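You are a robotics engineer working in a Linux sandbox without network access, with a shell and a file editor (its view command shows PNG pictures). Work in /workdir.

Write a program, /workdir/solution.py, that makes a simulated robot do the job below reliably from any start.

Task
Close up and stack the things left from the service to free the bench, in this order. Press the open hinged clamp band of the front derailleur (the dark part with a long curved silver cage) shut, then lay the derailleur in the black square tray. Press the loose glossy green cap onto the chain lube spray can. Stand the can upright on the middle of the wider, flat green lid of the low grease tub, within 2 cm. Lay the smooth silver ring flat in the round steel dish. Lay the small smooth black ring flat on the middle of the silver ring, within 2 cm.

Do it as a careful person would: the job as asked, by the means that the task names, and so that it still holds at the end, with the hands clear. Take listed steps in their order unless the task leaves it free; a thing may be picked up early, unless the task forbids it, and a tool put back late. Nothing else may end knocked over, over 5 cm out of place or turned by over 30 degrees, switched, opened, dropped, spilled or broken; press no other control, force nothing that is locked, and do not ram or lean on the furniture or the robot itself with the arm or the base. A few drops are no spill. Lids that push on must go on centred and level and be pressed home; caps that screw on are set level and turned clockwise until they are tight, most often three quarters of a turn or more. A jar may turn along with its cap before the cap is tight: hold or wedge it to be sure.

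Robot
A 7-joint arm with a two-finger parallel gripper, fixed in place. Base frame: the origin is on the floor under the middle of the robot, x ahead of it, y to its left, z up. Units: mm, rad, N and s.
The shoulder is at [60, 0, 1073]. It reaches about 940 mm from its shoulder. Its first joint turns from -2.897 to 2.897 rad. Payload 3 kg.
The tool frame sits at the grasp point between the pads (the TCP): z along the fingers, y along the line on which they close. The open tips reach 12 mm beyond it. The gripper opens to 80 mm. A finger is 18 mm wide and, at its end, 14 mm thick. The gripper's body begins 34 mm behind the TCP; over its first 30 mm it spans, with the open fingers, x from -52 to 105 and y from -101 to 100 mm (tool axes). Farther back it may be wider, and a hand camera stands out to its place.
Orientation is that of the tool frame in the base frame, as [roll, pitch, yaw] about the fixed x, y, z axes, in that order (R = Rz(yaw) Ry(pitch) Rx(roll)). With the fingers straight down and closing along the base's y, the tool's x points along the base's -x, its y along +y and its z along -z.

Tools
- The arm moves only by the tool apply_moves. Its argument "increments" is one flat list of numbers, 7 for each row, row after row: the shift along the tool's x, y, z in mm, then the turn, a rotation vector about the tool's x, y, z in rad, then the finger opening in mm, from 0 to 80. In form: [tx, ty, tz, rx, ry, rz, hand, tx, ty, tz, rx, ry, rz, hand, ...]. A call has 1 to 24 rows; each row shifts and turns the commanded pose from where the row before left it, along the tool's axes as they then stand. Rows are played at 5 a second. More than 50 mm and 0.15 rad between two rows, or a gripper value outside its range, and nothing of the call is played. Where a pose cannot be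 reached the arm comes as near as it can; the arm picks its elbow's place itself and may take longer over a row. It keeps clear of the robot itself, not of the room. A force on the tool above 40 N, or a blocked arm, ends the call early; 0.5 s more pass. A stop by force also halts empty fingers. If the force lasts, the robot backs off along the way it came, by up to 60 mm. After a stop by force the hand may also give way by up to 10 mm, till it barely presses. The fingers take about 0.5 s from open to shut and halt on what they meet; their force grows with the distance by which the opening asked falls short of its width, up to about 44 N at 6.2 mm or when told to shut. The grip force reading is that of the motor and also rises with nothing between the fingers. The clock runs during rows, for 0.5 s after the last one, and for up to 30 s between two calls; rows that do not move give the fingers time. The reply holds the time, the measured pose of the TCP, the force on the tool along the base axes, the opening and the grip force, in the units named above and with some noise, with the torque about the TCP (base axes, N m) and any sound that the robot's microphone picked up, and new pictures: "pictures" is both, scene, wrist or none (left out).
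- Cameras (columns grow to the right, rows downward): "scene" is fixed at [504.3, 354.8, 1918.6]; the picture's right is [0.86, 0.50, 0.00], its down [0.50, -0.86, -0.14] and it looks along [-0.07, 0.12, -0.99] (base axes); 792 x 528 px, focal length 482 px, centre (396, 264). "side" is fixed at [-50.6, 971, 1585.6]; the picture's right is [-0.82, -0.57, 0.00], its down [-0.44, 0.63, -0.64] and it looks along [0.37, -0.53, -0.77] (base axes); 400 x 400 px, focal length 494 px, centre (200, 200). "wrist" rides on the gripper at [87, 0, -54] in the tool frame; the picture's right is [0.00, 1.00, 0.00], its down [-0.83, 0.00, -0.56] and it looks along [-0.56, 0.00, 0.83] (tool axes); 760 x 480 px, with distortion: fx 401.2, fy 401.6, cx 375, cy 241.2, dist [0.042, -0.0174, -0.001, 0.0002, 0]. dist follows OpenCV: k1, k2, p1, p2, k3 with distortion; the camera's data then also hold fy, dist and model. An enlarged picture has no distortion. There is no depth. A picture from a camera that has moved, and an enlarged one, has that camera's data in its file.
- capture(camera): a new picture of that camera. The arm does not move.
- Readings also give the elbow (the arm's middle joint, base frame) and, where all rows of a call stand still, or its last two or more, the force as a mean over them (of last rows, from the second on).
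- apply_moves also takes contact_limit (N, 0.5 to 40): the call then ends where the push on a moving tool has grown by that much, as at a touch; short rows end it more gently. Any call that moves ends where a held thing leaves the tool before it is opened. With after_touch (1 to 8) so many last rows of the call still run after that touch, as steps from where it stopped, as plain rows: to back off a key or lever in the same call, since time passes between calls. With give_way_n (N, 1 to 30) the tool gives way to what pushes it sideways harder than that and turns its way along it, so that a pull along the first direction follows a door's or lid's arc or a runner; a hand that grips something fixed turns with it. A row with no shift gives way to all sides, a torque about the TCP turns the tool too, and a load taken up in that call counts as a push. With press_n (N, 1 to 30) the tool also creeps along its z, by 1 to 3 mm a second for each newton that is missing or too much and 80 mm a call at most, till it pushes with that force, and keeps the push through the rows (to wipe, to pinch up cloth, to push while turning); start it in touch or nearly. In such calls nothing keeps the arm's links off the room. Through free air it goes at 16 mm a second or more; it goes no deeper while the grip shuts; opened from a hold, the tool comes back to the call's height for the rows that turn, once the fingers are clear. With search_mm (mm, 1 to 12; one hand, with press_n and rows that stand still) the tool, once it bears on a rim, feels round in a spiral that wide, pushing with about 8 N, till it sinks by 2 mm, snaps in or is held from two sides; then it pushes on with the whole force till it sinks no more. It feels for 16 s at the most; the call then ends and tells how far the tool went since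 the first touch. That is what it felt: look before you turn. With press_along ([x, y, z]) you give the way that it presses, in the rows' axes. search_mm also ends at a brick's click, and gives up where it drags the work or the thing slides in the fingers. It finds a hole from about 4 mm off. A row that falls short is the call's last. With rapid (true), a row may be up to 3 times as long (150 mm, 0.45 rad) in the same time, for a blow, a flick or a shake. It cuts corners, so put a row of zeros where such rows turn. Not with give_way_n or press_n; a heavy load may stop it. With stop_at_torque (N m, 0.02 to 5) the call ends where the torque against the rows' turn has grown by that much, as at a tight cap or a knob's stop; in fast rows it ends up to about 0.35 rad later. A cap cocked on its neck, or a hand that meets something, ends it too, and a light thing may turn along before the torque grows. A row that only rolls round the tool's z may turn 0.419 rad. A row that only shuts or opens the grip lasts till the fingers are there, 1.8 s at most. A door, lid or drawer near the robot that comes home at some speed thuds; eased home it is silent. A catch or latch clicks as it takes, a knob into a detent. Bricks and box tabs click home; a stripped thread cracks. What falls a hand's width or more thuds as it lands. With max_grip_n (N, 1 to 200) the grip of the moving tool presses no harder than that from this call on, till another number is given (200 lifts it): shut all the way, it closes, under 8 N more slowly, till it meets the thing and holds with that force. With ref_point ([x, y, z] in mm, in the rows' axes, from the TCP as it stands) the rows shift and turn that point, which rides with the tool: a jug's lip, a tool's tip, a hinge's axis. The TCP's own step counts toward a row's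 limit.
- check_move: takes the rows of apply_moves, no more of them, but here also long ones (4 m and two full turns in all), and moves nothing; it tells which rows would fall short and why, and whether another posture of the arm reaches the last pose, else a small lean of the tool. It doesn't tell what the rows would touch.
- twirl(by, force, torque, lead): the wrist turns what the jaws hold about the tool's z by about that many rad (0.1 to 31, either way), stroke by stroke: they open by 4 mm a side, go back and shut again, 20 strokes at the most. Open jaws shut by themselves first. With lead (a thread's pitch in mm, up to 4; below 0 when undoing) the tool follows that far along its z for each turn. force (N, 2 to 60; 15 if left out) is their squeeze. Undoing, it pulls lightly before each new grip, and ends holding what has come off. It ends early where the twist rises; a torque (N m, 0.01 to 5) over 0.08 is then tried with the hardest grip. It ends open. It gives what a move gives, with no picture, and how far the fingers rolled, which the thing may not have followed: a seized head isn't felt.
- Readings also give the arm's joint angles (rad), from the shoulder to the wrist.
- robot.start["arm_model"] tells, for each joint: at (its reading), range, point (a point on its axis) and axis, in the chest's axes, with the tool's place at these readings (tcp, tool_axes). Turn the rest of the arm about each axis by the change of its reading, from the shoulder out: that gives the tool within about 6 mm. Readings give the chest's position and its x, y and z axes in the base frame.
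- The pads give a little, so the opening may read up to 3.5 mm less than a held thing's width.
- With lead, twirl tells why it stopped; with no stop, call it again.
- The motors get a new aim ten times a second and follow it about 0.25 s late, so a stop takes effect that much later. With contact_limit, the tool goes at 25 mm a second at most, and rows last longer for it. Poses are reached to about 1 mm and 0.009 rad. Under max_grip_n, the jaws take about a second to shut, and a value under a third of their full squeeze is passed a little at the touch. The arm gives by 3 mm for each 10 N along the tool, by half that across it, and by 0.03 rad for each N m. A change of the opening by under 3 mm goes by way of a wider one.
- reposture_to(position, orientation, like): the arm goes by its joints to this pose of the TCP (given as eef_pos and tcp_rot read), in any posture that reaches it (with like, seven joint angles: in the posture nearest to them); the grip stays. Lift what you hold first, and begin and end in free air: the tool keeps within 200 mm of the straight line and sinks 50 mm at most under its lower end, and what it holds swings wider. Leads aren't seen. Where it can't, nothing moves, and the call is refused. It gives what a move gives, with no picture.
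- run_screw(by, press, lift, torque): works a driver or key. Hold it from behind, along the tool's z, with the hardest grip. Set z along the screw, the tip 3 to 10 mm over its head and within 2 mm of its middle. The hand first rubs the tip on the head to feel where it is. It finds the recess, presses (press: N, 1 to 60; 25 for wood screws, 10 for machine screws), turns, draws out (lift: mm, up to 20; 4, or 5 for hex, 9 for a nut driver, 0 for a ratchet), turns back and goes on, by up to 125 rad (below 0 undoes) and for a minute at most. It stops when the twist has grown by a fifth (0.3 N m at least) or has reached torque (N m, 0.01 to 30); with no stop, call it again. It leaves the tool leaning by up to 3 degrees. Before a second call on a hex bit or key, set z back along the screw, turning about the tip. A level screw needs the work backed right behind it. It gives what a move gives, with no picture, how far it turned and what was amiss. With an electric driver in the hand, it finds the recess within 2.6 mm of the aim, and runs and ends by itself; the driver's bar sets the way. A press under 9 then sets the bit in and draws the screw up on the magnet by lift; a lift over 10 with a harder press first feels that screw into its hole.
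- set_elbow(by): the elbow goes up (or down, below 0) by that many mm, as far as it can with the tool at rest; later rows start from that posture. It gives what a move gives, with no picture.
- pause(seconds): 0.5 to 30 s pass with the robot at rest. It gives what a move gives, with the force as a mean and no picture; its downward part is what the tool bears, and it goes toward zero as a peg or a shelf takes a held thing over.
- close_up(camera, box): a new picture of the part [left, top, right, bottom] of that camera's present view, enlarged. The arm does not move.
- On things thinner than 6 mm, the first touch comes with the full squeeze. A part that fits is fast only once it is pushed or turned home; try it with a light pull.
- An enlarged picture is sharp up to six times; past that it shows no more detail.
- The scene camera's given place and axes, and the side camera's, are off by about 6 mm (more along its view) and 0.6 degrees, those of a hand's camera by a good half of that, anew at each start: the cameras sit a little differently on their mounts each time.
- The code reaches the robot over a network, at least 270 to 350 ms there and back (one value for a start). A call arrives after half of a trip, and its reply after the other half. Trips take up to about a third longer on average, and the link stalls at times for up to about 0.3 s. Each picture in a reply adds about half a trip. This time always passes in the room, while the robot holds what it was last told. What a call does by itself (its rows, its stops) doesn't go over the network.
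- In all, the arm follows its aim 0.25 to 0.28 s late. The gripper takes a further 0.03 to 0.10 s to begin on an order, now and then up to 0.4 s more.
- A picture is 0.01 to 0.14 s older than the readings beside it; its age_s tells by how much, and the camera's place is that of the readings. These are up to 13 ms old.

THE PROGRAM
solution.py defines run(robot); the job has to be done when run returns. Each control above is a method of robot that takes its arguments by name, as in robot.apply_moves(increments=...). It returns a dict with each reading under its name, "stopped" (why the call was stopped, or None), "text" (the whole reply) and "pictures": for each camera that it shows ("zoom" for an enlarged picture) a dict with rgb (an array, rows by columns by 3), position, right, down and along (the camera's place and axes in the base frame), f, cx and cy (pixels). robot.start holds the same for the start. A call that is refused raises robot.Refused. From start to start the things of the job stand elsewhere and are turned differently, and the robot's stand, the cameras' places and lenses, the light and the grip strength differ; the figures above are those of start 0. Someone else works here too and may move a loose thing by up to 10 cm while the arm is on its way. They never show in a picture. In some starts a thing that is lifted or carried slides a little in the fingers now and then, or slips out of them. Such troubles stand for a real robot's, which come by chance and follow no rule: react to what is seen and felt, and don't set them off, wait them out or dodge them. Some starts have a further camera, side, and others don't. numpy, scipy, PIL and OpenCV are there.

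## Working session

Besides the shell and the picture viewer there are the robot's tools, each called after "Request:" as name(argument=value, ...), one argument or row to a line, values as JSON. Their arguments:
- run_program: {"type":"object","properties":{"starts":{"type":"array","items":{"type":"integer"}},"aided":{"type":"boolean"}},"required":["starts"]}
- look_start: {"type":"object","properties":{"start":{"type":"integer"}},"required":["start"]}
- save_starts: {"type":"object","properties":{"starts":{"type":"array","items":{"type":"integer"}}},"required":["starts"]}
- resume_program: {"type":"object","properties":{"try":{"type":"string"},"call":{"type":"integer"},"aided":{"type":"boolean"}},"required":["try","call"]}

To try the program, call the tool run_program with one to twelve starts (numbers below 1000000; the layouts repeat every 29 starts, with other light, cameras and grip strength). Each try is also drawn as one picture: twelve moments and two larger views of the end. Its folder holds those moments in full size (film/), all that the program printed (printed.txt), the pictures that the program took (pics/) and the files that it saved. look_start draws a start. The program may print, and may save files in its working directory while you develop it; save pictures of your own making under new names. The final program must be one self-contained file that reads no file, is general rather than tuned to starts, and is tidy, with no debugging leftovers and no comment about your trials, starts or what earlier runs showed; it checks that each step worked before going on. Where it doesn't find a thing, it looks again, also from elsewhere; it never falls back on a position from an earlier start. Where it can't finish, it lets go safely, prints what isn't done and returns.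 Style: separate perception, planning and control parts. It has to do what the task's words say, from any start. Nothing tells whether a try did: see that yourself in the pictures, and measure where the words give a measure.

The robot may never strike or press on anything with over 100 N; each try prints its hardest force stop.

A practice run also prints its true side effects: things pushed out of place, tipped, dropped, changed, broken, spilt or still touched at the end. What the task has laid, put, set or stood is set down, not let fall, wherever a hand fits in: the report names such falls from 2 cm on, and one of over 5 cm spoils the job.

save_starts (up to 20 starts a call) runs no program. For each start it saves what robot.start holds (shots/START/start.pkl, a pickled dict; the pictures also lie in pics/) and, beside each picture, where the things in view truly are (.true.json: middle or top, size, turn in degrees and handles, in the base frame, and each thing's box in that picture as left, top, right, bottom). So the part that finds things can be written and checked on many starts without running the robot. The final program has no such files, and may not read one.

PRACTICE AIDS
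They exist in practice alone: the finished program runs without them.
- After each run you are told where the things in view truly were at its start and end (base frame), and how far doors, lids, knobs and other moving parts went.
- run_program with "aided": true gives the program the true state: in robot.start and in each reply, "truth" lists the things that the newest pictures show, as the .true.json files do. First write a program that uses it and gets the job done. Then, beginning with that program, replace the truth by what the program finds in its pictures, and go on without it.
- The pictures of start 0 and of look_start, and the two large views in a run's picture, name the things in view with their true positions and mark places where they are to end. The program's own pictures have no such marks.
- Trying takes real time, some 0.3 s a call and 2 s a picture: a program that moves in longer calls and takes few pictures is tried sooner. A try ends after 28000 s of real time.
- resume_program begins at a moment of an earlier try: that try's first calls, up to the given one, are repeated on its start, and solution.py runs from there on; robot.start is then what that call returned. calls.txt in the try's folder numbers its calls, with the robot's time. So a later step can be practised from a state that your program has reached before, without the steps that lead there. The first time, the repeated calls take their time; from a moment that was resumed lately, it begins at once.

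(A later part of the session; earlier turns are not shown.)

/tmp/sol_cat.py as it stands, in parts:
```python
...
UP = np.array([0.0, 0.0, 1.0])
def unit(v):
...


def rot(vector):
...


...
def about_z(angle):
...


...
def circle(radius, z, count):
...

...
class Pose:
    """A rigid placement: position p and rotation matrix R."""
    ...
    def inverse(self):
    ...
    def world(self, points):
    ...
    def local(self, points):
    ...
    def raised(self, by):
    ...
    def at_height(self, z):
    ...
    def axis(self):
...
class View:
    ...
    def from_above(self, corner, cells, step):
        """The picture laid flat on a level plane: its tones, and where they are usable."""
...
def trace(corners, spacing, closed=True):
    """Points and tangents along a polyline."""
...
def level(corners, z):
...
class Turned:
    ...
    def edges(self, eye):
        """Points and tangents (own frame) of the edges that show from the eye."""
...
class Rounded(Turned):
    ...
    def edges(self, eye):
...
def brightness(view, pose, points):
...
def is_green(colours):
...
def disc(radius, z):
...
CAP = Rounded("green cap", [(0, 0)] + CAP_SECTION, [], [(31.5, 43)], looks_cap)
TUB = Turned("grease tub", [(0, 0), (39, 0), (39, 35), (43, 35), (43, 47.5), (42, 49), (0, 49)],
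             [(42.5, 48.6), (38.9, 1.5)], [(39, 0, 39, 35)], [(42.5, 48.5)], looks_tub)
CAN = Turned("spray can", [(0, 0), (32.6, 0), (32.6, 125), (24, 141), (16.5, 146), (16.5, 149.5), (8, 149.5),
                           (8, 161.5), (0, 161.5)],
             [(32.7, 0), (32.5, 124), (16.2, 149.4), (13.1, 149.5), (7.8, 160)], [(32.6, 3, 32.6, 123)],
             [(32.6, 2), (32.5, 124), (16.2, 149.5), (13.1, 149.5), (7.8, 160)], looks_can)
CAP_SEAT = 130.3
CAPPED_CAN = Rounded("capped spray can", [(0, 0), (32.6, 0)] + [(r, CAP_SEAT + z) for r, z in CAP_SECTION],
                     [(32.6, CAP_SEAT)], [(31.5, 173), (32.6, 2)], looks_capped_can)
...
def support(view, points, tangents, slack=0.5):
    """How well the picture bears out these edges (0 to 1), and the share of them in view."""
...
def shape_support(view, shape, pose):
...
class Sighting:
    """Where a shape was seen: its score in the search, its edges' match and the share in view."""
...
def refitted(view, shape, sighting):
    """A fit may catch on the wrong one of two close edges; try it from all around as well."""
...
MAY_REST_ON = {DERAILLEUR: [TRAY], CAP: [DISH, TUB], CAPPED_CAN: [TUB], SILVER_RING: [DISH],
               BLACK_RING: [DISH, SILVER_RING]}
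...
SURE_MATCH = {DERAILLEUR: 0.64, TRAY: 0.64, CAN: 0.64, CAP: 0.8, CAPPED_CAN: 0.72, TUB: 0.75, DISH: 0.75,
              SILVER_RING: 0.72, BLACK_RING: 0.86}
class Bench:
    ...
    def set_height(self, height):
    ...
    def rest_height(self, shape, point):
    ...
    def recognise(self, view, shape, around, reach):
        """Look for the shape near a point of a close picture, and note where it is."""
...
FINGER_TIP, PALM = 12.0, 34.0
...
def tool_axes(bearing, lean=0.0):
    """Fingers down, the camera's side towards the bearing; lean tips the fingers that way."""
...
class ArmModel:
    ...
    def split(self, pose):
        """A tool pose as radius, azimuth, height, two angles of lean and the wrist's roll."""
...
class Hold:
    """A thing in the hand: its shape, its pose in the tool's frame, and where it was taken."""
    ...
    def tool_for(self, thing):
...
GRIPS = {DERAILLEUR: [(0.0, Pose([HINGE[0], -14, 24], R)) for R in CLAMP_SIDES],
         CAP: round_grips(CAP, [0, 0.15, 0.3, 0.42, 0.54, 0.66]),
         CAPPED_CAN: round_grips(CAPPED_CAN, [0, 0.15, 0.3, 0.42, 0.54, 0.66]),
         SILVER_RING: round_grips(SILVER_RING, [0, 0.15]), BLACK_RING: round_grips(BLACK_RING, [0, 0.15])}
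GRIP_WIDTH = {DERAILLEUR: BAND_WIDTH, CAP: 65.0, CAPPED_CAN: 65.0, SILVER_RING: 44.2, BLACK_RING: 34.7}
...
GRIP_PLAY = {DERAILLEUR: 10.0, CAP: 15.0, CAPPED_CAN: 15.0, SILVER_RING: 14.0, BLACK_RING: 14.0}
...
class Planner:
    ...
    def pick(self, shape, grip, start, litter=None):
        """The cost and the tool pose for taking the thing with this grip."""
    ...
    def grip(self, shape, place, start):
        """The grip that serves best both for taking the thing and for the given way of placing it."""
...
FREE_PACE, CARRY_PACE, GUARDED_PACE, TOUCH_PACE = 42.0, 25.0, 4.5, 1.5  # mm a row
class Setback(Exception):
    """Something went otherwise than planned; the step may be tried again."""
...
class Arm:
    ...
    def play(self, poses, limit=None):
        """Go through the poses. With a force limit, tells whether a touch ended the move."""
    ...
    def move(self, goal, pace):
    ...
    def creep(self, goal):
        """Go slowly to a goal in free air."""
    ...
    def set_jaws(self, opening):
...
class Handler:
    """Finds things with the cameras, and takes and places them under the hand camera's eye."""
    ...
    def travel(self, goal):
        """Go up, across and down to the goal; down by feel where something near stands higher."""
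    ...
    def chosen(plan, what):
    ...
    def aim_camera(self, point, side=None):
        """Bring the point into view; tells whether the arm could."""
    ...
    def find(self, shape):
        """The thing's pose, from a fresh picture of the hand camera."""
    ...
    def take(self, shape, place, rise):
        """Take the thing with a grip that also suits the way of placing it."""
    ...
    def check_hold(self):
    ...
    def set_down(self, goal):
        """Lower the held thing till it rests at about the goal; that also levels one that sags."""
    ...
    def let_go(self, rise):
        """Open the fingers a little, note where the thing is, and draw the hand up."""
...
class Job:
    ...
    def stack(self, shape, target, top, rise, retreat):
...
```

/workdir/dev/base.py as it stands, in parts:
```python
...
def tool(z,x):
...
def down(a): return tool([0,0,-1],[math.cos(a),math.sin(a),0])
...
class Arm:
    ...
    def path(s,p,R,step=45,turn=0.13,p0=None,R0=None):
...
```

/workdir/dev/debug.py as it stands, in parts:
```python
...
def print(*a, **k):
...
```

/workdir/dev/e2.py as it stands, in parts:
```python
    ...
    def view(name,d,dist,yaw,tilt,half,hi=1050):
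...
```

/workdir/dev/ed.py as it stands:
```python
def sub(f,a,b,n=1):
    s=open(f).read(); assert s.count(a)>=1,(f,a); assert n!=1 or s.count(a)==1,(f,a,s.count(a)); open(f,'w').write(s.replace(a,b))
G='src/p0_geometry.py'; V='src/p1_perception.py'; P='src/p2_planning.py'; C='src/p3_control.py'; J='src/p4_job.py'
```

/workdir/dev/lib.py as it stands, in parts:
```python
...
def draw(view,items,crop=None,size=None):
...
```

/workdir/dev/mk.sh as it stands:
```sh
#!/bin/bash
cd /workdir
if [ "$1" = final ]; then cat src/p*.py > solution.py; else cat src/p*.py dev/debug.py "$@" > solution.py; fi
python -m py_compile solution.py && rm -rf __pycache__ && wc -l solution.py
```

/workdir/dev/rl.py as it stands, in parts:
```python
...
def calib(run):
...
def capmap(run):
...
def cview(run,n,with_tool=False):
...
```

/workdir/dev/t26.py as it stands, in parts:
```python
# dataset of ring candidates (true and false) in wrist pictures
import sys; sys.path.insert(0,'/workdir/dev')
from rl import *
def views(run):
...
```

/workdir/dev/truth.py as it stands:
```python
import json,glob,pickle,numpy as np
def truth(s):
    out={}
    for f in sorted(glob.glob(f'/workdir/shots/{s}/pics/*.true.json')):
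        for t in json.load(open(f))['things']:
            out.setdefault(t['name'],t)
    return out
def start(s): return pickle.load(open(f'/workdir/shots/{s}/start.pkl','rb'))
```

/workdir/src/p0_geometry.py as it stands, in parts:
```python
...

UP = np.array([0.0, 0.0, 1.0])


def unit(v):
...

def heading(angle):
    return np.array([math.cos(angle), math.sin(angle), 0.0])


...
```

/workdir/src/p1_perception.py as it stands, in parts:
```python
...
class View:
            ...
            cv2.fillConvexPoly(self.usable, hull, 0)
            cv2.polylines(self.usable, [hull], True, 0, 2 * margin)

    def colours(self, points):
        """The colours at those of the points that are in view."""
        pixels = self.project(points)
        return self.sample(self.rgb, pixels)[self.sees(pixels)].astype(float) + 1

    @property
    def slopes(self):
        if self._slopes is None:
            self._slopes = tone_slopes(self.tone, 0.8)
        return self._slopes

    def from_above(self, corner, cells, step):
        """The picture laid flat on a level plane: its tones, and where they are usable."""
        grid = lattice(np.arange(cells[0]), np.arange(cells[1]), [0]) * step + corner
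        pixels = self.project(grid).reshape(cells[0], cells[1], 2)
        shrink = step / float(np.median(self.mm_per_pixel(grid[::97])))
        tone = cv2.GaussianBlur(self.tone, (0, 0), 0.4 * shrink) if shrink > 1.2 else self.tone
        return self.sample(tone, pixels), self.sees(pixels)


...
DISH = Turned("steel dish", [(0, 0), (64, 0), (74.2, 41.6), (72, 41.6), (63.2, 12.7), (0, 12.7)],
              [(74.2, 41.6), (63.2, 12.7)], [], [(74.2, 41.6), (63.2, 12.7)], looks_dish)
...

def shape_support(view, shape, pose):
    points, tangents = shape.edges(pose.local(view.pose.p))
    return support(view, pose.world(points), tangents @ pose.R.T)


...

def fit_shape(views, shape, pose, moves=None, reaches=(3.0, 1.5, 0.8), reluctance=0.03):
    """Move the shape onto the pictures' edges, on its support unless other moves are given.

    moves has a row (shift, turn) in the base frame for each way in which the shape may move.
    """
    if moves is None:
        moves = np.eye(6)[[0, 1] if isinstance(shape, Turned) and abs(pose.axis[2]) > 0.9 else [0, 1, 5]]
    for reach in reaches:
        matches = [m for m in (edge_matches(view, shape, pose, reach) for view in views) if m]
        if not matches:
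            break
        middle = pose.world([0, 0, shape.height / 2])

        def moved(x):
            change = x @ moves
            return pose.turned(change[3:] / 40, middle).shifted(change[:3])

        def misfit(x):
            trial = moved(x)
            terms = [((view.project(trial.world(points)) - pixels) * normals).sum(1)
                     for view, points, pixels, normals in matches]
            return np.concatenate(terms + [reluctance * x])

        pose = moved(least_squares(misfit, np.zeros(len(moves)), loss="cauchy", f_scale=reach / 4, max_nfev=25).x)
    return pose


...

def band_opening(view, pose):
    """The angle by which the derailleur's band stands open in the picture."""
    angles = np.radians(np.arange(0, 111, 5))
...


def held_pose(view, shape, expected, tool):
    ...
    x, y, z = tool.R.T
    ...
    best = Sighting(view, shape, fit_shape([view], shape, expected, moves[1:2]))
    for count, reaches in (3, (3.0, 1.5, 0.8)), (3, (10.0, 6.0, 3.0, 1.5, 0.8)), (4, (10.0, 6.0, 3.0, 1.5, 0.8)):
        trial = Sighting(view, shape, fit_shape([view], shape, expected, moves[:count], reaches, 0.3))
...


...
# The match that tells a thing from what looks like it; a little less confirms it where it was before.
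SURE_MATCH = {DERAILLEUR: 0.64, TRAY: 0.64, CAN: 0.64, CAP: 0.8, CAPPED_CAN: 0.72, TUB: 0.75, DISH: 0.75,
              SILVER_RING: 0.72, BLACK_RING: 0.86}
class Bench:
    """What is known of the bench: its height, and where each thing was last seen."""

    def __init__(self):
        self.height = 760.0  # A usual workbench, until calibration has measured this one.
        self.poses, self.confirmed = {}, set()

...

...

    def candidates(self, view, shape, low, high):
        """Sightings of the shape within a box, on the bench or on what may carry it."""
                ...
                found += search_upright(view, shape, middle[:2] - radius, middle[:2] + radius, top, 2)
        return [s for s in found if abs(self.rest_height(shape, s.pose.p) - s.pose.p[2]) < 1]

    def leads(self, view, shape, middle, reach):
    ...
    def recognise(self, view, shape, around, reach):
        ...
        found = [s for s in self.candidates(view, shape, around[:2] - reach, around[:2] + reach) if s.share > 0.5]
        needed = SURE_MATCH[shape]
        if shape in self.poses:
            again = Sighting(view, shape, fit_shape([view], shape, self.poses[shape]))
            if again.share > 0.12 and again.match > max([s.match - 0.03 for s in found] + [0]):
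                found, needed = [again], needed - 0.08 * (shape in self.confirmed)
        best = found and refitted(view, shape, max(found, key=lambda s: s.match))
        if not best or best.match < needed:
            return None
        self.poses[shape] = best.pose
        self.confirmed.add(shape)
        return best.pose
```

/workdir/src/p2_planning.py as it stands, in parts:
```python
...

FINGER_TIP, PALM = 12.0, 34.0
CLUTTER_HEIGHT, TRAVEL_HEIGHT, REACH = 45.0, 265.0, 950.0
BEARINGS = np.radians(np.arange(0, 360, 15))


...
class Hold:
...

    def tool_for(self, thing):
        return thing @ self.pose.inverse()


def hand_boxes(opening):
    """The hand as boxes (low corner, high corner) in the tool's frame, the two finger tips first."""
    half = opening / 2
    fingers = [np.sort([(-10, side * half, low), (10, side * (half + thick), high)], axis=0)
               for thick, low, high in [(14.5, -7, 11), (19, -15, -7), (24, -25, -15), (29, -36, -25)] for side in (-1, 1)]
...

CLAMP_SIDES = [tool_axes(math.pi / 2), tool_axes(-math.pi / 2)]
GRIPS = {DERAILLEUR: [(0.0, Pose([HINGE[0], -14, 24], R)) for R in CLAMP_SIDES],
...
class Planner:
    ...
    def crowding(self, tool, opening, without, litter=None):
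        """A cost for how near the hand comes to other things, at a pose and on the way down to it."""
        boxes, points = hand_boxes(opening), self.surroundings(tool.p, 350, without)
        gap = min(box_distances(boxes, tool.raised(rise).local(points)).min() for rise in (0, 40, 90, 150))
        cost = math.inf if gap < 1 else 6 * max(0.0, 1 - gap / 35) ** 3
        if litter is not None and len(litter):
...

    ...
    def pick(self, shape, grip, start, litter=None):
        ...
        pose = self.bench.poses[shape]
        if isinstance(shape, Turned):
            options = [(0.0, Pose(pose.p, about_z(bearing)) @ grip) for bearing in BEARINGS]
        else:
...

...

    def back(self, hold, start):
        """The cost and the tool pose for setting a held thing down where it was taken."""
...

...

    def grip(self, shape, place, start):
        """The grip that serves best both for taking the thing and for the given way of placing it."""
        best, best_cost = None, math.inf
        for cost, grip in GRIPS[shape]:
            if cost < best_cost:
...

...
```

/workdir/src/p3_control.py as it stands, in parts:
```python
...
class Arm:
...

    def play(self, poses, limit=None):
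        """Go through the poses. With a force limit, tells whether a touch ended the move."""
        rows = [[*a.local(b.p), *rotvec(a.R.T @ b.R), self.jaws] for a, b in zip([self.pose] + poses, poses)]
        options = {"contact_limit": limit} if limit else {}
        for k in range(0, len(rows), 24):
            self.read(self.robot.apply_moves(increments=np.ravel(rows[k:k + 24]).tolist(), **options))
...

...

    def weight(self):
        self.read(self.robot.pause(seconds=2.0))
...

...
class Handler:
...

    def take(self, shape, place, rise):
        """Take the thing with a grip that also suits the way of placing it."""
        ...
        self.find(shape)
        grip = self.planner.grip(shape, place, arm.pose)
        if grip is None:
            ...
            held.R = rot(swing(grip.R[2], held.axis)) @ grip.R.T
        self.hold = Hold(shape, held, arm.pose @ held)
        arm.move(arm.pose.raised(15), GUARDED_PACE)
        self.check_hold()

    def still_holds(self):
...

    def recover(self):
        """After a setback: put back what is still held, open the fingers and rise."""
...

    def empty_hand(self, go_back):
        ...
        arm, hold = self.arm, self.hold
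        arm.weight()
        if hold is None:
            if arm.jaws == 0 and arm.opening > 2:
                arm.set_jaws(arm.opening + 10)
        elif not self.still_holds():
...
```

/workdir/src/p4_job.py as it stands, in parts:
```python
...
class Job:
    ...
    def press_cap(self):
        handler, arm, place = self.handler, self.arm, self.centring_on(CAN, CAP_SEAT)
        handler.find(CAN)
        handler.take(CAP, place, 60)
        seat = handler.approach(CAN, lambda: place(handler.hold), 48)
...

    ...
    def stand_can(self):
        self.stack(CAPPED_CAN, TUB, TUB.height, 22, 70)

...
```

View /workdir/view/m1.png

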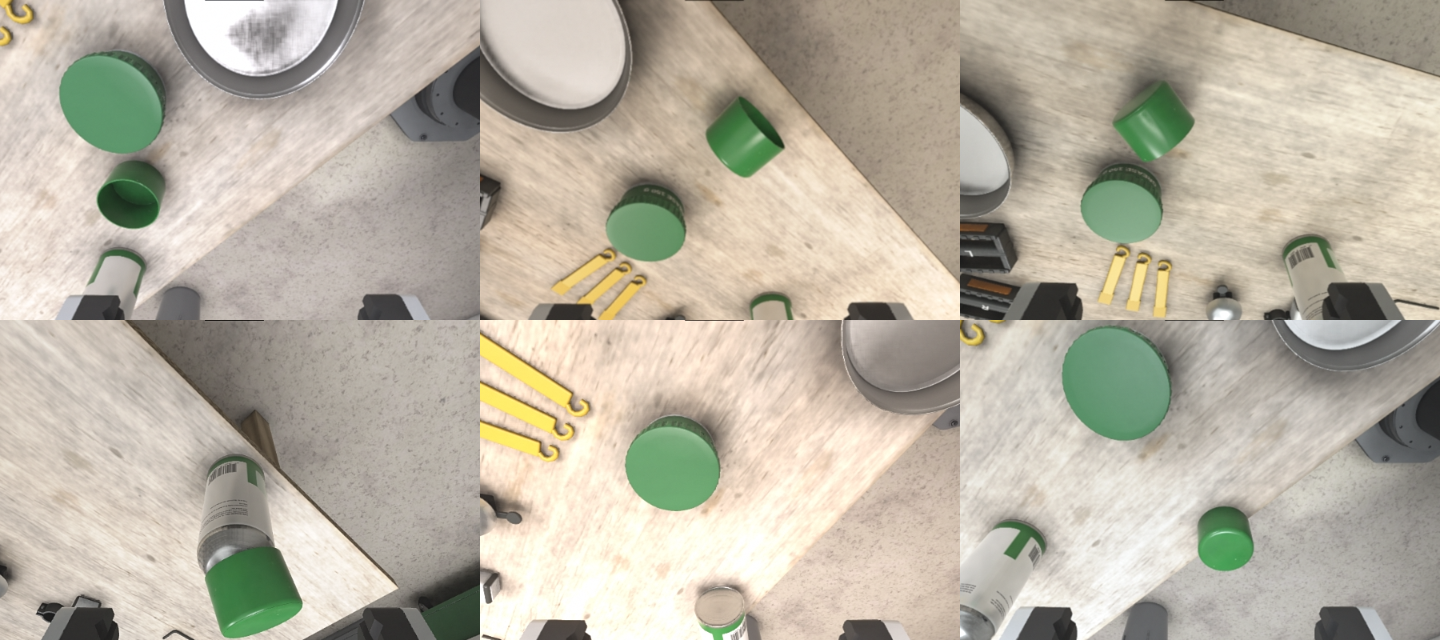

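```bash
cd /workdir && cp -r src /tmp/src_before_fallen && cat > /tmp/e.py <<'E'
import sys; sys.path.insert(0,'/workdir/dev')
from ed import *
sub(G,'''UP = np.array([0.0, 0.0, 1.0])
''','''UP = np.array([0.0, 0.0, 1.0])
BEARINGS = np.radians(np.arange(0, 360, 15))
''')
sub(P,'''BEARINGS = np.radians(np.arange(0, 360, 15))
''','')
sub(G,'''def heading(angle):''','''def tipped(bearing, tilt):
    """Axes whose z is tilted from the vertical towards the bearing; y stays level."""
    return about_z(bearing) @ rot([0.0, tilt, 0.0])


def heading(angle):''')
sub(V,'''def shape_support(view, shape, pose):
    points, tangents = shape.edges(pose.local(view.pose.p))
    return support(view, pose.world(points), tangents @ pose.R.T)
''','''def shape_support(view, shape, pose, slack=0.5):
    points, tangents = shape.edges(pose.local(view.pose.p))
    return support(view, pose.world(points), tangents @ pose.R.T, slack)
''')
sub(V,'''def band_opening(view, pose):''','''def search_fallen(view, shape, middle, reach, tilt, moves=None):
    """Sightings of the cap or the capped can at about this tilt, from green patches level with the middle."""
    corner, cells = middle - [reach, reach, 0], int(2 * reach / 3)
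    tone, usable = view.from_above(corner, (cells, cells), 3.0)
    green = ndimage.binary_fill_holes(is_green(np.exp(tone) - 14) & usable)
    depth = cv2.GaussianBlur(3 * ndimage.distance_transform_edt(green), (0, 0), 1.5)
    found = []
    for cell in np.argwhere((depth > 12) & (depth < 40) & (depth == ndimage.maximum_filter(depth, 15))):
        starts = [Pose(corner + [*(3 * cell), 0], tipped(bearing, tilt)) @ Pose(UP * (CAP.height / 2 - shape.height))
                  for bearing in BEARINGS]
        starts.sort(key=lambda start: -shape_support(view, shape, start, 3.0)[0])
        trials = [Sighting(view, shape, fit_shape([view], shape, start, moves, FROM_AFAR), 0.6) for start in starts[:5]]
        found.append(max(trials, key=lambda s: s.match))
    return found


def band_opening(view, pose):''')
sub(V,'''def fit_shape(views''','''FROM_NEAR, FROM_AFAR = (3.0, 1.5, 0.8), (10.0, 10.0, 6.0, 3.0, 1.5, 0.8)


def fit_shape(views''')
sub(V,'moves=None, reaches=(3.0, 1.5, 0.8), reluctance','moves=None, reaches=FROM_NEAR, reluctance')
sub(V,'for count, reaches in (3, (3.0, 1.5, 0.8)), (3, (10.0, 6.0, 3.0, 1.5, 0.8)), (4, (10.0, 6.0, 3.0, 1.5, 0.8)):','for count, reaches in (3, FROM_NEAR), (3, FROM_AFAR), (4, FROM_AFAR):')
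E
python /tmp/e.py; cat > dev/t30.py <<'E'
import sys; sys.path.insert(0,'/workdir/dev')
from t26 import *
cases=[('021_start12',62,CAP,[238,392]),('021_start24',61,CAP,[188,432]),('021_start3',39,CAP,[625,540]),('021_start19',67,CAP,[808,127]),('021_start10',119,CAPPED_CAN,[-83,800]),
 ('019_start27',119,CAPPED_CAN,[65,683]),('021_start10',-1,CAPPED_CAN,[-83,800]),('021_start24',-1,CAP,[188,432])]
cm=capmap('019_start27'); cases+=[('019_start27',k,CAPPED_CAN,[65,683]) for k in (118,136,141,144)]
ims=[]
for run,n,shape,c in cases:
    cm=capmap(run)
    if n<0: n=[k for k in cm if cm[k].endswith('scene')][-1]
    v=dict(views(run))[n] if cm[n].endswith('wrist') else cview(run,n); z=calib(run)[1]; t=time.time()
    if run=='021_start19': f=search_fallen(v,shape,np.array([*c,z+CAP_SEAT+25]),70,0.4,np.eye(6))
    else: f=search_fallen(v,shape,np.array([*c,z+32.5]),260,math.pi/2)
    f.sort(key=lambda s:-s.match)
    print(run,n,'%.1fs'%(time.time()-t),[(s.pose.world([0,0,23 if shape is CAP else 81]).round().tolist(),round(math.degrees(s.pose.tilt)),round(s.match,2),round(s.share,2)) for s in f[:3]])
    ims.append(draw(v,[(shape,s.pose) for s in f[:1]],crop=1.5,size=240) if f else cv2.resize(v.rgb[:,:,::-1],(240,240)))
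cv2.imwrite('/workdir/view/m1.png',np.vstack([np.hstack(ims[:6]),np.hstack(ims[6:])]))
E
python dev/t30.py
```

```text
021_start12 62 1.0s [([238.0, 393.0, 793.0], 90, 0.97, 1.0)]
021_start24 61 1.0s [([189.0, 433.0, 793.0], 90, 0.78, 1.0)]
021_start3 39 1.0s [([628.0, 535.0, 793.0], 90, 0.84, 1.0)]
021_start19 67 1.9s [([777.0, 139.0, 963.0], 20, 0.38, 1.0)]
021_start10 119 2.8s [([-118.0, 807.0, 791.0], 90, 0.44, 0.88), ([240.0, 745.0, 791.0], 90, 0.26, 0.84)]
019_start27 119 2.7s [([63.0, 685.0, 793.0], 90, 0.84, 0.98), ([285.0, 749.0, 793.0], 90, 0.42, 0.98)]
021_start10 116 0.0s []
021_start24 58 1.7s [([176.0, 429.0, 793.0], 90, 0.77, 0.99), ([280.0, 488.0, 793.0], 90, 0.44, 1.0)]
019_start27 118 1.6s [([173.0, 728.0, 793.0], 90, 0.31, 0.81)]
019_start27 136 0.0s []
019_start27 141 0.1s []
019_start27 144 0.0s []
```

View /workdir/view/m1.png

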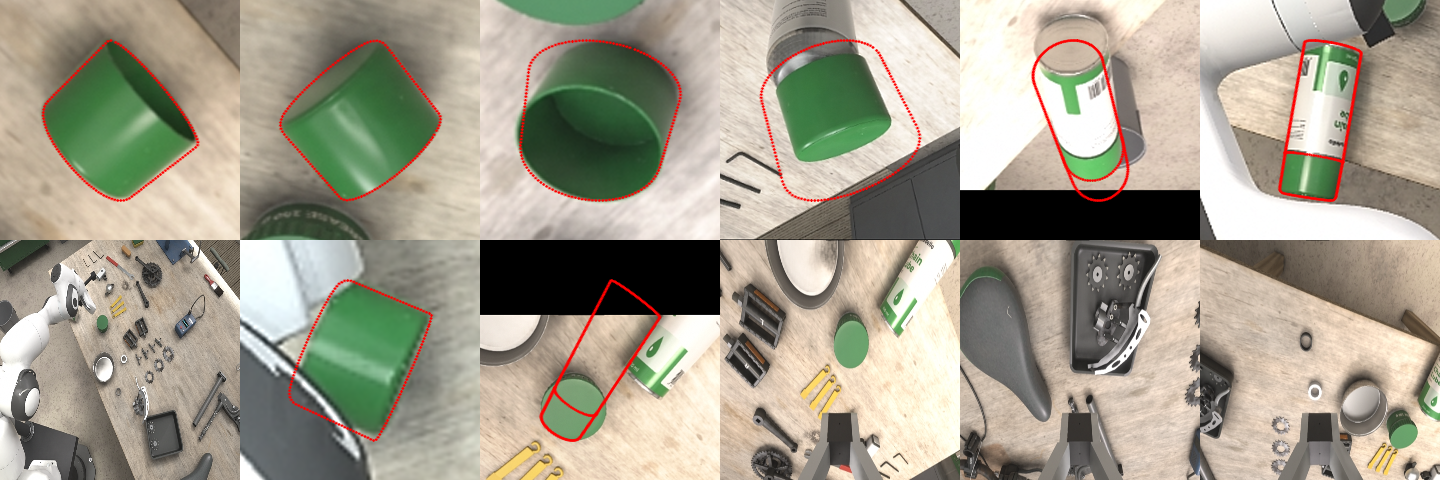

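```bash
cd /workdir && cat > /tmp/a.py <<'E'
import sys; sys.path.insert(0,'/workdir/dev')
from t26 import *
ims=[]
for run,n,c,dz,reach in [('021_start19',67,[808,127],CAP_SEAT+25,70),('021_start10',119,[-83,800],32.5,200)]:
    v=dict(views(run))[n]; z=calib(run)[1]; middle=np.array([*c,z+dz])
    corner, cells = middle - [reach, reach, 0], int(2 * reach / 3)
    tone, usable = v.from_above(corner, (cells, cells), 3.0)
    green = ndimage.binary_fill_holes(is_green(np.exp(tone) - 14) & usable)
    depth = cv2.GaussianBlur(3 * ndimage.distance_transform_edt(green), (0, 0), 1.5)
    print([((corner[:2]+3*c).round().tolist(),depth[tuple(c)].round()) for c in np.argwhere((depth > 8) & (depth == ndimage.maximum_filter(depth, 15)))])
    ims+= [cv2.resize(np.clip(np.exp(tone)-15,0,255).astype(np.uint8)[:,:,::-1],(300,300)),cv2.resize(np.dstack([green*255]*3).astype(np.uint8),(300,300))]
cv2.imwrite('/workdir/view/m1.png',np.hstack(ims))
E
python /tmp/a.py; grep TRUTH runs/021_start10/log.txt | tail -3 | cut -c1-150
```

```text
[([831.0, 141.0], np.float64(29.0))]
[([-205.0, 819.0], np.float64(20.0))]
  279       TRUTH-MOVED chain lube can [-83.0, 800.0, 793.0] -97.0 tilt 90 was [-80.0, 814.0, 793.0]
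```

View /workdir/view/m1.png

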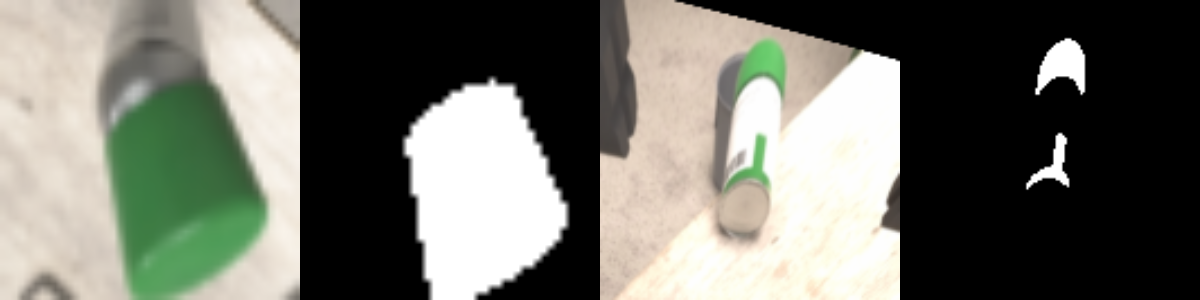

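```bash
cd /workdir && cat > /tmp/a.py <<'E'
import sys; sys.path.insert(0,'/workdir/dev')
from t26 import *
v=dict(views('021_start19'))[67]; z=calib('021_start19')[1]; shape=CAP
for rel in (0.03,0.3,1.0):
  for moves in (np.eye(6)[[0,1,3,4]],np.eye(6)):
    out=[]
    for b in BEARINGS[::3]:
        st=Pose([831,141,z+CAP_SEAT+25],tipped(b,0.4))@Pose(-UP*23)
        p=fit_shape([v],shape,st,moves,FROM_AFAR,rel); p=fit_shape([v],shape,p,np.eye(6),(6,3,3,1.5,.8),rel); s=Sighting(v,shape,p)
        out.append((round(s.match,2),p.world([0,0,23]).round().astype(int).tolist(),round(math.degrees(p.tilt))))
    print(rel,len(moves),sorted(out,reverse=True)[:4])
print(v.pose.p)
E
python /tmp/a.py
```

```text
0.03 4 [(0.99, [825, 140, 913], 30), (0.99, [825, 140, 913], 30), (0.99, [825, 140, 913], 30), (0.99, [825, 140, 913], 30)]
0.03 6 [(0.99, [825, 140, 913], 30), (0.99, [825, 140, 913], 30), (0.52, [789, 140, 958], 22), (0.39, [770, 140, 969], 25)]
0.3 4 [(0.99, [825, 140, 913], 30), (0.99, [825, 140, 913], 30), (0.99, [825, 140, 913], 30), (0.99, [825, 140, 913], 30)]
0.3 6 [(0.99, [825, 140, 913], 30), (0.99, [825, 140, 913], 30), (0.51, [793, 141, 954], 20), (0.51, [789, 138, 957], 30)]
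1.0 4 [(0.99, [825, 140, 913], 30), (0.99, [825, 140, 913], 30), (0.99, [825, 140, 913], 29), (0.99, [825, 140, 913], 29)]
1.0 6 [(0.99, [825, 140, 913], 30), (0.99, [825, 140, 913], 30), (0.62, [816, 143, 927], 18), (0.61, [816, 143, 928], 17)]
[ 632.61989816  125.42616676 1082.84824258]
```

```bash
cd /workdir && cat > /tmp/a.py <<'E'
import sys; sys.path.insert(0,'/workdir/dev')
from t26 import *
def flip(p): return p@Pose(UP*46,rot([0,math.pi,0]))
def measures(v,p):
    eye=p.local(v.pose.p)
    if eye[2]>23: p=flip(p); eye=p.local(v.pose.p)   # z=0 end faces the camera
    facing=-unit(eye-UP*23)[2]
    pts,tan=trace(circle(32,0,72),1.5); near=pts[:,:2]@unit(eye[:2])>12
    arc=support(v,p.world(pts[near]),tan[near]@p.R.T,1.0)[0]
    inside=np.median(brightness(v,p,pts[near]*0.85)); wall=np.median(brightness(v,p,pts[near]+UP*12))
    return round(facing,2),round(arc,2),round(inside/wall,2),round(float(np.median(brightness(v,p,disc(26,0))))/wall,2), round(Sighting(v,CAP,fit_shape([v],CAP,p)).match-Sighting(v,CAP,fit_shape([v],CAP,flip(p))).match,2)
for run,n,c in [('021_start12',62,[238,392]),('021_start24',61,[188,432])]:
    v=dict(views(run))[n]; s=search_fallen(v,CAP,np.array([*c,793.]),90,math.pi/2)[0]; print(run,measures(v,s.pose))
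v=dict(views('021_start3'))[39]; p=fit_shape([v],CAP,Pose([625,540,calib('021_start3')[1]])); print('inverted',measures(v,p),Sighting(v,CAP,p).match)
M=[]
for run in sorted(r.split('/')[-1] for r in glob.glob('/workdir/runs/0[12][019]_*')):
    if not run.startswith(('019','02')): continue
    V=dict(views(run))
    for l in open(f'/workdir/runs/{run}/log.txt'):
        m=re.search(r'#(\d+) capture wrist',l)
        if m: n=int(m.group(1))
        m=re.search(r'  seen green cap \[(\S+) (\S+) (\S+)\]',l)
        if m: M.append(measures(V[n],Pose([float(x) for x in m.groups()])))
M=np.array(M); print(len(M)); print(np.percentile(M,[0,5,50,95,100],axis=0).round(2))
E
python /tmp/a.py
```

```text
021_start12 (np.float64(0.24), 0.94, np.float64(0.53), np.float64(0.53), 0.11)
021_start24 (np.float64(0.22), 0.79, np.float64(1.0), np.float64(1.04), -0.02)
inverted (np.float64(0.79), 0.99, np.float64(0.69), np.float64(0.64), -0.01) 0.9845454943991814
58
[[ 0.78  0.76  0.93  0.64 -0.58]
 [ 0.79  0.82  0.96  0.66 -0.54]
 [ 0.88  0.95  1.42  1.4  -0.23]
 [ 0.98  0.98  1.79  1.61  0.  ]
 [ 0.98  0.99  1.91  1.64  0.  ]]
```

```bash
cd /workdir && cat > /tmp/e.py <<'E'
import sys; sys.path.insert(0,'/workdir/dev')
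from ed import *
# ---- geometry
sub(G,'''    @property
    def yaw(self):''','''    @property
    def bearing(self):
        """The direction towards which the z axis leans."""
        return math.atan2(self.R[1, 2], self.R[0, 2])

    @property
    def yaw(self):''')
# ---- perception
sub(V,'''def search_fallen(view, shape, middle, reach, tilt, moves=None):''','''def search_fallen(view, shape, middle, reach, tilt, moves):''')
sub(V,'''        found.append(max(trials, key=lambda s: s.match))
    return found

''','''        found.append(max(trials, key=lambda s: s.match))
    return found


def right_way_round(view, pose):
    """The cap's outline hardly tells its ends apart, but the open one is darker than the wall beside it."""
    turned = pose @ Pose(UP * CAP.height, rot([0.0, math.pi, 0.0]))
    open_near, shut_near = sorted([pose, turned], key=lambda trial: trial.local(view.pose.p)[2])
    sight = unit(open_near.local(view.pose.p) - UP * CAP.height / 2)
    if not 0.15 < -sight[2] < 0.93:
        return pose
    rim = circle(32, 0, 120)
    rim = rim[rim[:, :2] @ unit(sight[:2]) > 12]
    end, wall = (np.median(brightness(view, open_near, points)) for points in (0.85 * rim, rim + UP * 12))
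    return open_near if end < 0.85 * wall else shut_near


def as_fallen(view, shape, sighting):
    """A thing that fell may lean on something, and the cap may lie either way round."""
    pose = fit_shape([view], shape, right_way_round(view, sighting.pose) if shape is CAP else sighting.pose)
    free = fit_shape([view], shape, pose, np.eye(6), (6.0, 3.0) + FROM_NEAR, 0.3)
    if isinstance(shape, Turned):
        pose, free = (Pose(p.p, tipped(p.bearing, p.tilt)) for p in (pose, free))
    resting, leaning = Sighting(view, shape, pose), Sighting(view, shape, free)
    leaning.match -= 0.07
    return max(resting, leaning, key=lambda s: s.match)

''')
sub(V,'''    """What is known of the bench: its height, and where each thing was last seen."""
''','''    """What is known of the bench: its height, and where each thing was seen first (its home) and last.

    Things that were dropped or have gone from their place are upset: they may lie in any way.
    """
''')
sub(V,'self.poses, self.confirmed = {}, set()','self.poses, self.homes, self.upset = {}, {}, set()')
sub(V,'''    def candidates(self, view, shape, low, high):''','''    def stands(self, shape):
        pose = self.poses[shape]
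        return pose.tilt < 0.15 and abs(pose.p[2] - self.rest_height(shape, pose.p)) < 6

    def fallen(self, view, shape, low, high):
        """Sightings of the cap or the capped can on its side on the bench, and of the cap askew on the can."""
        middle, reach = np.append((low + high) / 2, self.height + shape.radius), np.max(high - low) / 2 + 90
        found = search_fallen(view, shape, middle, reach, math.pi / 2, np.eye(6)[[0, 1, 5]])
        if shape is CAP and CAN in self.poses:
            found += search_fallen(view, CAP, self.poses[CAN].p + UP * (CAP_SEAT + 25), 90, 0.4, np.eye(6)[[0, 1, 3, 4]])
        return found

    def candidates(self, view, shape, low, high):''')
sub(V,'''        return [s for s in found if abs(self.rest_height(shape, s.pose.p) - s.pose.p[2]) < 1]
''','''        found = [s for s in found if abs(self.rest_height(shape, s.pose.p) - s.pose.p[2]) < 1]
        return found + (self.fallen(view, shape, low, high) if shape in self.upset & {CAP, CAPPED_CAN} else [])
''')
sub(V,'''        needed = SURE_MATCH[shape]
        if shape in self.poses:
            again = Sighting(view, shape, fit_shape([view], shape, self.poses[shape]))
            if again.share > 0.12 and again.match > max([s.match - 0.03 for s in found] + [0]):
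                found, needed = [again], needed - 0.08 * (shape in self.confirmed)
        best = found and refitted(view, shape, max(found, key=lambda s: s.match))
        if not best or best.match < needed:
            return None
        self.poses[shape] = best.pose
        self.confirmed.add(shape)
        return best.pose''','''        known = [self.poses[shape]] if shape in self.poses else []
        again = [Sighting(view, shape, fit_shape([view], shape, pose)) for pose in known]
        if shape in self.upset:
            found, again = ([as_fallen(view, shape, s) for s in sightings] for sightings in (found, again))
        needed = SURE_MATCH[shape]
        if again and again[0].share > 0.12 and again[0].match > max([s.match - 0.03 for s in found] + [0]):
            found, needed = again, needed - 0.08 * (shape in self.homes)
        best = found and refitted(view, shape, max(found, key=lambda s: s.match))
        if not best or best.match < needed:
            self.upset |= {shape} & self.homes.keys() & MAY_REST_ON.keys()
            return None
        self.poses[shape] = best.pose
        self.homes.setdefault(shape, best.pose)
        return best.pose''')
# ---- planning
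sub(P,'''    def tool_for(self, thing):
        return thing @ self.pose.inverse()
''','''    def tool_for(self, thing):
        return thing @ self.pose.inverse()

    def swung(self, angle):
        """The hold after a thing that is gripped at its top has turned by the angle between the pads."""
        pivot = self.pose.world(UP * (self.shape.height - END_GRIP))
        return Hold(self.shape, self.pose.turned(-angle * self.pose.R[:, 1], pivot), self.origin)
''')
sub(P,'FINGER_TIP, PALM = 12.0, 34.0','FINGER_TIP, PALM, END_GRIP = 12.0, 34.0, 12.0')
sub(P,'''CLAMP_SIDES = [''','''def fallen_grips(shape, pose):
    """Ways to hold a fallen round thing across its top end, or its foot if it stands on its head."""
    point = UP * (END_GRIP if pose.tilt > 2.2 else shape.height - END_GRIP)
    axes = [(abs(lean), pose.R.T @ tool_axes(pose.bearing + side, lean))
            for side, leans in [(0, (0, -0.22, -0.44, 0.3)), (math.pi, (0, 0.3, 0.6, 0.9))] for lean in leans]
    return [(cost, Pose(point - 4.5 * R[:, 2], R)) for cost, R in axes]


CLAMP_SIDES = [''')
sub(P,'''        cost = math.inf if gap < 1''','''        lowest = tool.p[2] + (boxes[-5:] * tool.R[2]).min(1).sum(1).min()
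        gap = min(gap, 2 * (lowest - self.bench.height - 7))
        cost = math.inf if gap < 1''')
sub(P,'''        """A cost for how near the hand comes to other things, at a pose and on the way down to it."""''',
 '''        """A cost for how near the hand comes to the bench and other things, at a pose and on the way down."""''')
sub(P,'''        if isinstance(shape, Turned):
            options = [(0.0, Pose(pose.p, about_z(bearing)) @ grip) for bearing in BEARINGS]''','''        if isinstance(shape, Turned) and abs(pose.axis[2]) > 0.8:
            options = [(0.0, pose @ Pose(R=about_z(bearing)) @ grip) for bearing in BEARINGS]''')
sub(P,'''    def back(self, hold, start):''','''    def righted(self, hold, tilt, start):
        """The cost and the tool pose for setting a thing down at home, so near the tilt that it drops to it."""
        shape, options = hold.shape, []
        middle = self.bench.homes[shape].world(UP * shape.height / 2)
        for short in (0.0, 0.2, 0.35, 0.5) if shape is CAP else (0.0,):
            for bearing in BEARINGS:
                thing = Pose(middle, tipped(bearing, tilt + short)) @ Pose(-UP * shape.height / 2)
                thing = thing.raised(self.bench.height - thing.world(shape.hull)[:, 2].min())
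                options.append((15 * short ** 2, hold.tool_for(thing)))
        return self.best(options, start, GRIP_WIDTH[shape] + GRIP_PLAY[shape], [shape])

    def back(self, hold, start):''')
sub(P,'''    def grip(self, shape, place, start):''','''    def grip(self, shape, grips, place, start):''')
sub(P,'for cost, grip in GRIPS[shape]:','for cost, grip in sorted(grips, key=lambda option: option[0]):')
# ---- control
sub(C,'''    def play(self, poses, limit=None):''','''    def play(self, poses, limit=None, **options):''')
sub(C,'''        options = {"contact_limit": limit} if limit else {}
''','''        if limit:
            options["contact_limit"] = limit
''')
sub(C,'''    def weight(self):''','''    def limit_grip(self, force):
        self.play([self.pose] * 4, max_grip_n=force)

    def weight(self):''')
sub(C,'''    def take(self, shape, place, rise):''','''    def take(self, shape, place, rise, grips=None):''')
sub(C,'self.planner.grip(shape, place, arm.pose)','self.planner.grip(shape, grips or GRIPS[shape], place, arm.pose)')
sub(C,'''        self.hold = Hold(shape, held, arm.pose @ held)
''','''        self.hold = Hold(shape, held, arm.pose @ held)
        if grips is None:
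            self.bench.upset.discard(shape)
''')
sub(C,'''    def recover(self):''','''    def stand_up(self, shape):
        """Bring a fallen cap or can back onto its foot: a cap on its head by way of its side."""
        for _ in range(5):
            pose = self.find(shape)
            if shape is CAP and abs(pose.axis[2]) < 0.5:
                self.aim_camera(pose.world(UP * CAP.height / 2), pose.axis)
                pose = self.find(shape)
            if self.bench.stands(shape):
                return
            tilt = math.pi / 2 if pose.tilt > 2.2 else 0.0
            angle = pose.tilt if shape is CAPPED_CAN else 0.0
            self.take(shape, lambda hold: self.planner.righted(hold.swung(angle), tilt, self.arm.pose), 55,
                      fallen_grips(shape, pose))
            if angle:
                self.let_hang(angle)
            goal = self.chosen(self.planner.righted(self.hold, tilt, self.arm.pose), f"a place for the {shape.name}")
            self.travel(goal.raised(30))
            self.set_down(goal)
            self.let_go(70)
        raise Setback(f"the {shape.name} does not stay on its foot")

    def let_hang(self, angle):
        """Lift a lying thing by its top in a light grip, so that it turns upright between the pads."""
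        arm, shape = self.arm, self.hold.shape
        arm.limit_grip(6)
        try:
            arm.move(arm.pose.at_height(self.bench.height + shape.height + 10), 2 * GUARDED_PACE)
            arm.weight()
        finally:
            arm.limit_grip(200)
        self.hold = Hold(shape, self.hold.swung(angle).pose, self.bench.homes[shape])
        self.check_hold()

    def recover(self):''')
sub(C,'''        arm.weight()
        if hold is None:''','''        arm.weight()
        if hold:
            self.bench.upset.add(hold.shape)
        if hold is None:''')
sub(J,'''        handler.find(CAN)
''','''        if CAP in self.bench.upset:
            handler.stand_up(CAP)
        handler.find(CAN)
''')
sub(J,'''        self.stack(CAPPED_CAN, TUB''','''        if CAPPED_CAN in self.bench.upset:
            self.handler.stand_up(CAPPED_CAN)
        self.stack(CAPPED_CAN, TUB''')
E
python /tmp/e.py; cat > dev/t30.py <<'E'
import sys; sys.path.insert(0,'/workdir/dev')
from t26 import *
from t23 import world
from truth import start
cases=[('021_start12',62,CAP,[262,439]),('021_start24',61,CAP,[181,506]),('021_start3',39,CAP,[560,441]),('021_start19',67,CAP,[809,127]),('020_start1',45,CAP,[682,-26])]
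for run,n,shape,c in cases:
    v=dict(views(run))[n]; z=calib(run)[1]; t=time.time(); s=int(run.split('start')[1])
    model,bench,planner=world(s)[:3]; bench.set_height(z); bench.homes[shape]=bench.poses[shape]; bench.upset.add(shape); bench.poses[shape]=Pose([*c,z])
    p=bench.recognise(v,shape,np.array([*c,z]),170)
    print(run,n,'%.1fs'%(time.time()-t),p and (p.world([0,0,23]).round(),round(math.degrees(p.tilt)),round(math.degrees(p.bearing)),shape_support(v,shape,p)),bench.stands(shape))
    if p is None or bench.stands(shape): continue
    tilt=math.pi/2 if p.tilt>2.2 else 0; t=time.time()
    place=lambda hold: planner.righted(hold,tilt,v.tool)
    g=planner.grip(shape,fallen_grips(shape,p),place,v.tool)
    a=planner.pick(shape,g,v.tool); b=place(Hold(shape,g.inverse()))
    print('   %.1fs'%(time.time()-t),round(a[0],2),model.split(a[1]).round(2),round(b[0],2),model.split(b[1]).round(2),'thing tilt',round(math.degrees((b[1]@g.inverse()).tilt)))
E
sed -n 1,22p dev/t23.py
```

```text
import sys; sys.path.insert(0,'dev')
from lib import *
from truth import *
N={DERAILLEUR:'front derailleur',TRAY:'gear tray',CAN:'chain lube can',CAP:'lid',TUB:'grease tub lid',SILVER_RING:'headset cup',DISH:'parts dish',BLACK_RING:'headset spacer'}
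def world(s):
    st=start(s); t=truth(s); m=ArmModel(st); b=Bench(); pl=Planner(m,b)
    for sh,n in N.items():
        if n in t:
            c=t[n].get('centre',t[n].get('top')); b.poses[sh]=Pose([c[0],c[1],760],about_z(math.radians(t[n]['yaw'])) if not isinstance(sh,Turned) else None)
    if CAP not in b.poses: b.poses[CAP]=Pose(b.poses[TUB].p+about_z(math.radians(t['grease tub lid']['yaw']+90))@[-135,-20,0])
    return st,t,m,b,pl
if __name__=='__main__':
  for s in map(int,sys.argv[1:]):
    st,t,m,b,pl=world(s); here=Pose(st['eef_pos'],tool_axes(math.pi)); out=[]
    if CAP not in b.poses: print(s,'no cap'); continue
    out.append('band %.1f'%pl.band_press(here)[0])
    W=np.vstack([circle(r,0,20)+[x,y,0] for x,y in [] for r in (8,16,22)]+[np.zeros((0,3))])
    def step(sh,place,after):
        g=pl.grip(sh,place,here)
        if g is None: out.append(sh.name+' NONE'); return
        h=Hold(sh,g.inverse()); a=pl.pick(sh,g,here); c=place(h)
        out.append('%s l%.2f %.1f+%.1f'%(sh.name[:3],math.acos(-g.R[2,2]),a[0],c[0]))
```

```bash
cd /workdir && sed -i 's/model,bench,planner=world(s)\[:3\]/model,bench,planner=world(s)[2:]/' dev/t30.py && sed -i 's/g=pl.grip(sh,place,here)/g=pl.grip(sh,GRIPS[sh],place,here)/' dev/t23.py && python dev/t30.py
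```

```text
021_start12 62 3.3s (array([238., 393., 793.]), 90, 45, (0.9723678028897359, 1.0)) False
   9.6s 1.15 [441.7    1.14 797.28   0.     0.    -2.79] 4.54 [ 4.3863e+02  1.0900e+00  8.0786e+02 -1.0500e+00 -2.3000e-01 -1.7900e+00] thing tilt 29
021_start24 61 3.9s None True
021_start3 39 4.1s (array([626., 538., 784.]), 180, 0, (0.9787465687374515, 1.0)) False
   15.1s 3.62 [ 7.7972e+02  7.6000e-01  7.9859e+02 -2.1000e-01 -3.9000e-01  5.0000e-01] 0.88 [ 6.6520e+02  7.4000e-01  8.0004e+02 -9.3000e-01 -4.0000e-02 -1.6100e+00] thing tilt 101
021_start19 67 4.0s (array([822., 140., 916.]), 31, 40, (0.9726802205870418, 1.0)) False
   6.5s 1.36 [ 7.7916e+02  1.9000e-01  9.2979e+02 -4.0000e-01 -7.0000e-02 -2.9700e+00] 0.26 [ 5.5435e+02 -2.1000e-01  7.9879e+02 -5.5000e-01  3.0000e-02 -1.5200e+00] thing tilt 0
020_start1 45 3.5s (array([683., -26., 783.]), 0, 0, (0.9921696647418075, 1.0)) True
```

```bash
cd /workdir && cat > /tmp/a.py <<'E'
import sys; sys.path.insert(0,'/workdir/dev')
from t26 import *
v=dict(views('021_start24'))[61]; z=calib('021_start24')[1]; shape=CAP
s=search_fallen(v,CAP,np.array([181,506,z+32.5]),260,math.pi/2,np.eye(6)[[0,1,5]]); s=max(s,key=lambda s:s.match)
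def sh(p): return (p.world([0,0,23]).round(1),round(math.degrees(p.tilt)),round(math.degrees(p.bearing)),round(shape_support(v,shape,p)[0],2))
print(sh(s.pose)); p=right_way_round(v,s.pose); print(sh(p)); ims=[]
for q in (s.pose, s.pose@Pose(UP*46,rot([0,math.pi,0]))):
    a=fit_shape([v],CAP,q); b=fit_shape([v],CAP,q,np.eye(6),(6,3,3,1.5,.8),0.3); print(sh(a),sh(b)); ims+=[draw(v,[(CAP,x)],1.3,300) for x in (a,b)]
cv2.imwrite('/workdir/view/m1.png',np.hstack(ims))
E
python /tmp/a.py; grep "lid" runs/021_start24/log.txt | tail -3 | cut -c1-150
```

```text
(array([188.8, 432.5, 793.4]), 90, -84, 0.78)
(array([188.8, 432.5, 793.4]), 90, -84, 0.78)
(array([188.8, 432.5, 793.4]), 90, -84, 0.78) (array([187.6, 429.3, 798.9]), 88, -87, 0.77)
(array([189.5, 434.7, 793.4]), 90, 96, 0.76) (array([189.4, 434.1, 793.9]), 91, 96, 0.72)
  158       TRUTH-MOVED lid [188.0, 432.0, 793.0] 5.0 tilt 90 was [189.0, 420.0, 800.0]
```

View /workdir/view/m1.png

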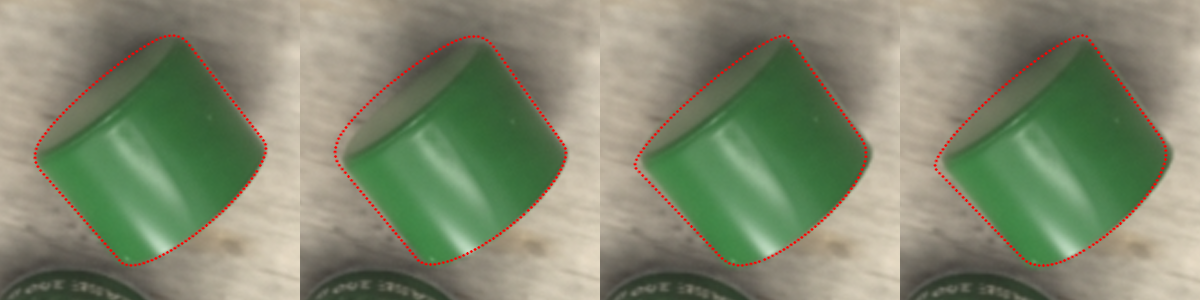

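```bash
cd /workdir && sed -i 's/CAP: 0.8, CAPPED_CAN: 0.72/CAP: 0.7, CAPPED_CAN: 0.68/' src/p1_perception.py && cat > dev/x_upset.py <<'E'

# ---- development: deliberate topples, to practise standing things up
import random
_WHICH = [CAP, CAPPED_CAN]
_take = Handler.take
def _take_and_topple(h, shape, place, rise, grips=None):
    _take(h, shape, place, rise, grips)
    if shape not in _WHICH or grips: return
    _WHICH.remove(shape); arm = h.arm; rnd = random.Random(int(h.robot.start["eef_pos"][0] * 10) + len(_WHICH))
    inward = unit((h.bench.poses[TUB].p - h.bench.homes[CAP].p) * [1, 1, 0]); home = h.hold.origin.p
    tilt, high = (1.0, rnd.choice([6, 6, 90])) if shape is CAP else (0.5, 4)
    options = []
    for b in BEARINGS:
        if heading(b) @ inward < (-0.3 if shape is CAP else 0.0): continue
        for spin in BEARINGS[::3]:
            thing = Pose(home + inward * 25, tipped(b, tilt) @ about_z(spin)); thing = thing.raised(h.bench.height + high - thing.world(shape.hull)[:, 2].min())
            options.append((rnd.random() * 6, h.hold.tool_for(thing)))
    goal = h.chosen(h.planner.best(options, arm.pose, 80, [shape]), "topple")
    h.travel(goal.raised(20)); arm.creep(goal); arm.set_jaws(80); arm.move(arm.pose.raised(60), 20); arm.jaws = 0; arm.move(arm.pose.raised(30), 10)
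    raise Setback("deliberate topple")
Handler.take = _take_and_topple
_init = Job.__init__
def _init2(job, robot):
    _init(job, robot); job.steps = job.steps[2:4]
    survey = job.handler.survey; job.handler.survey = lambda shapes: survey([CAN, CAP, TUB, DISH])
Job.__init__ = _init2
E
dev/mk.sh dev/x_upset.py
```

```text
1835 solution.py
```

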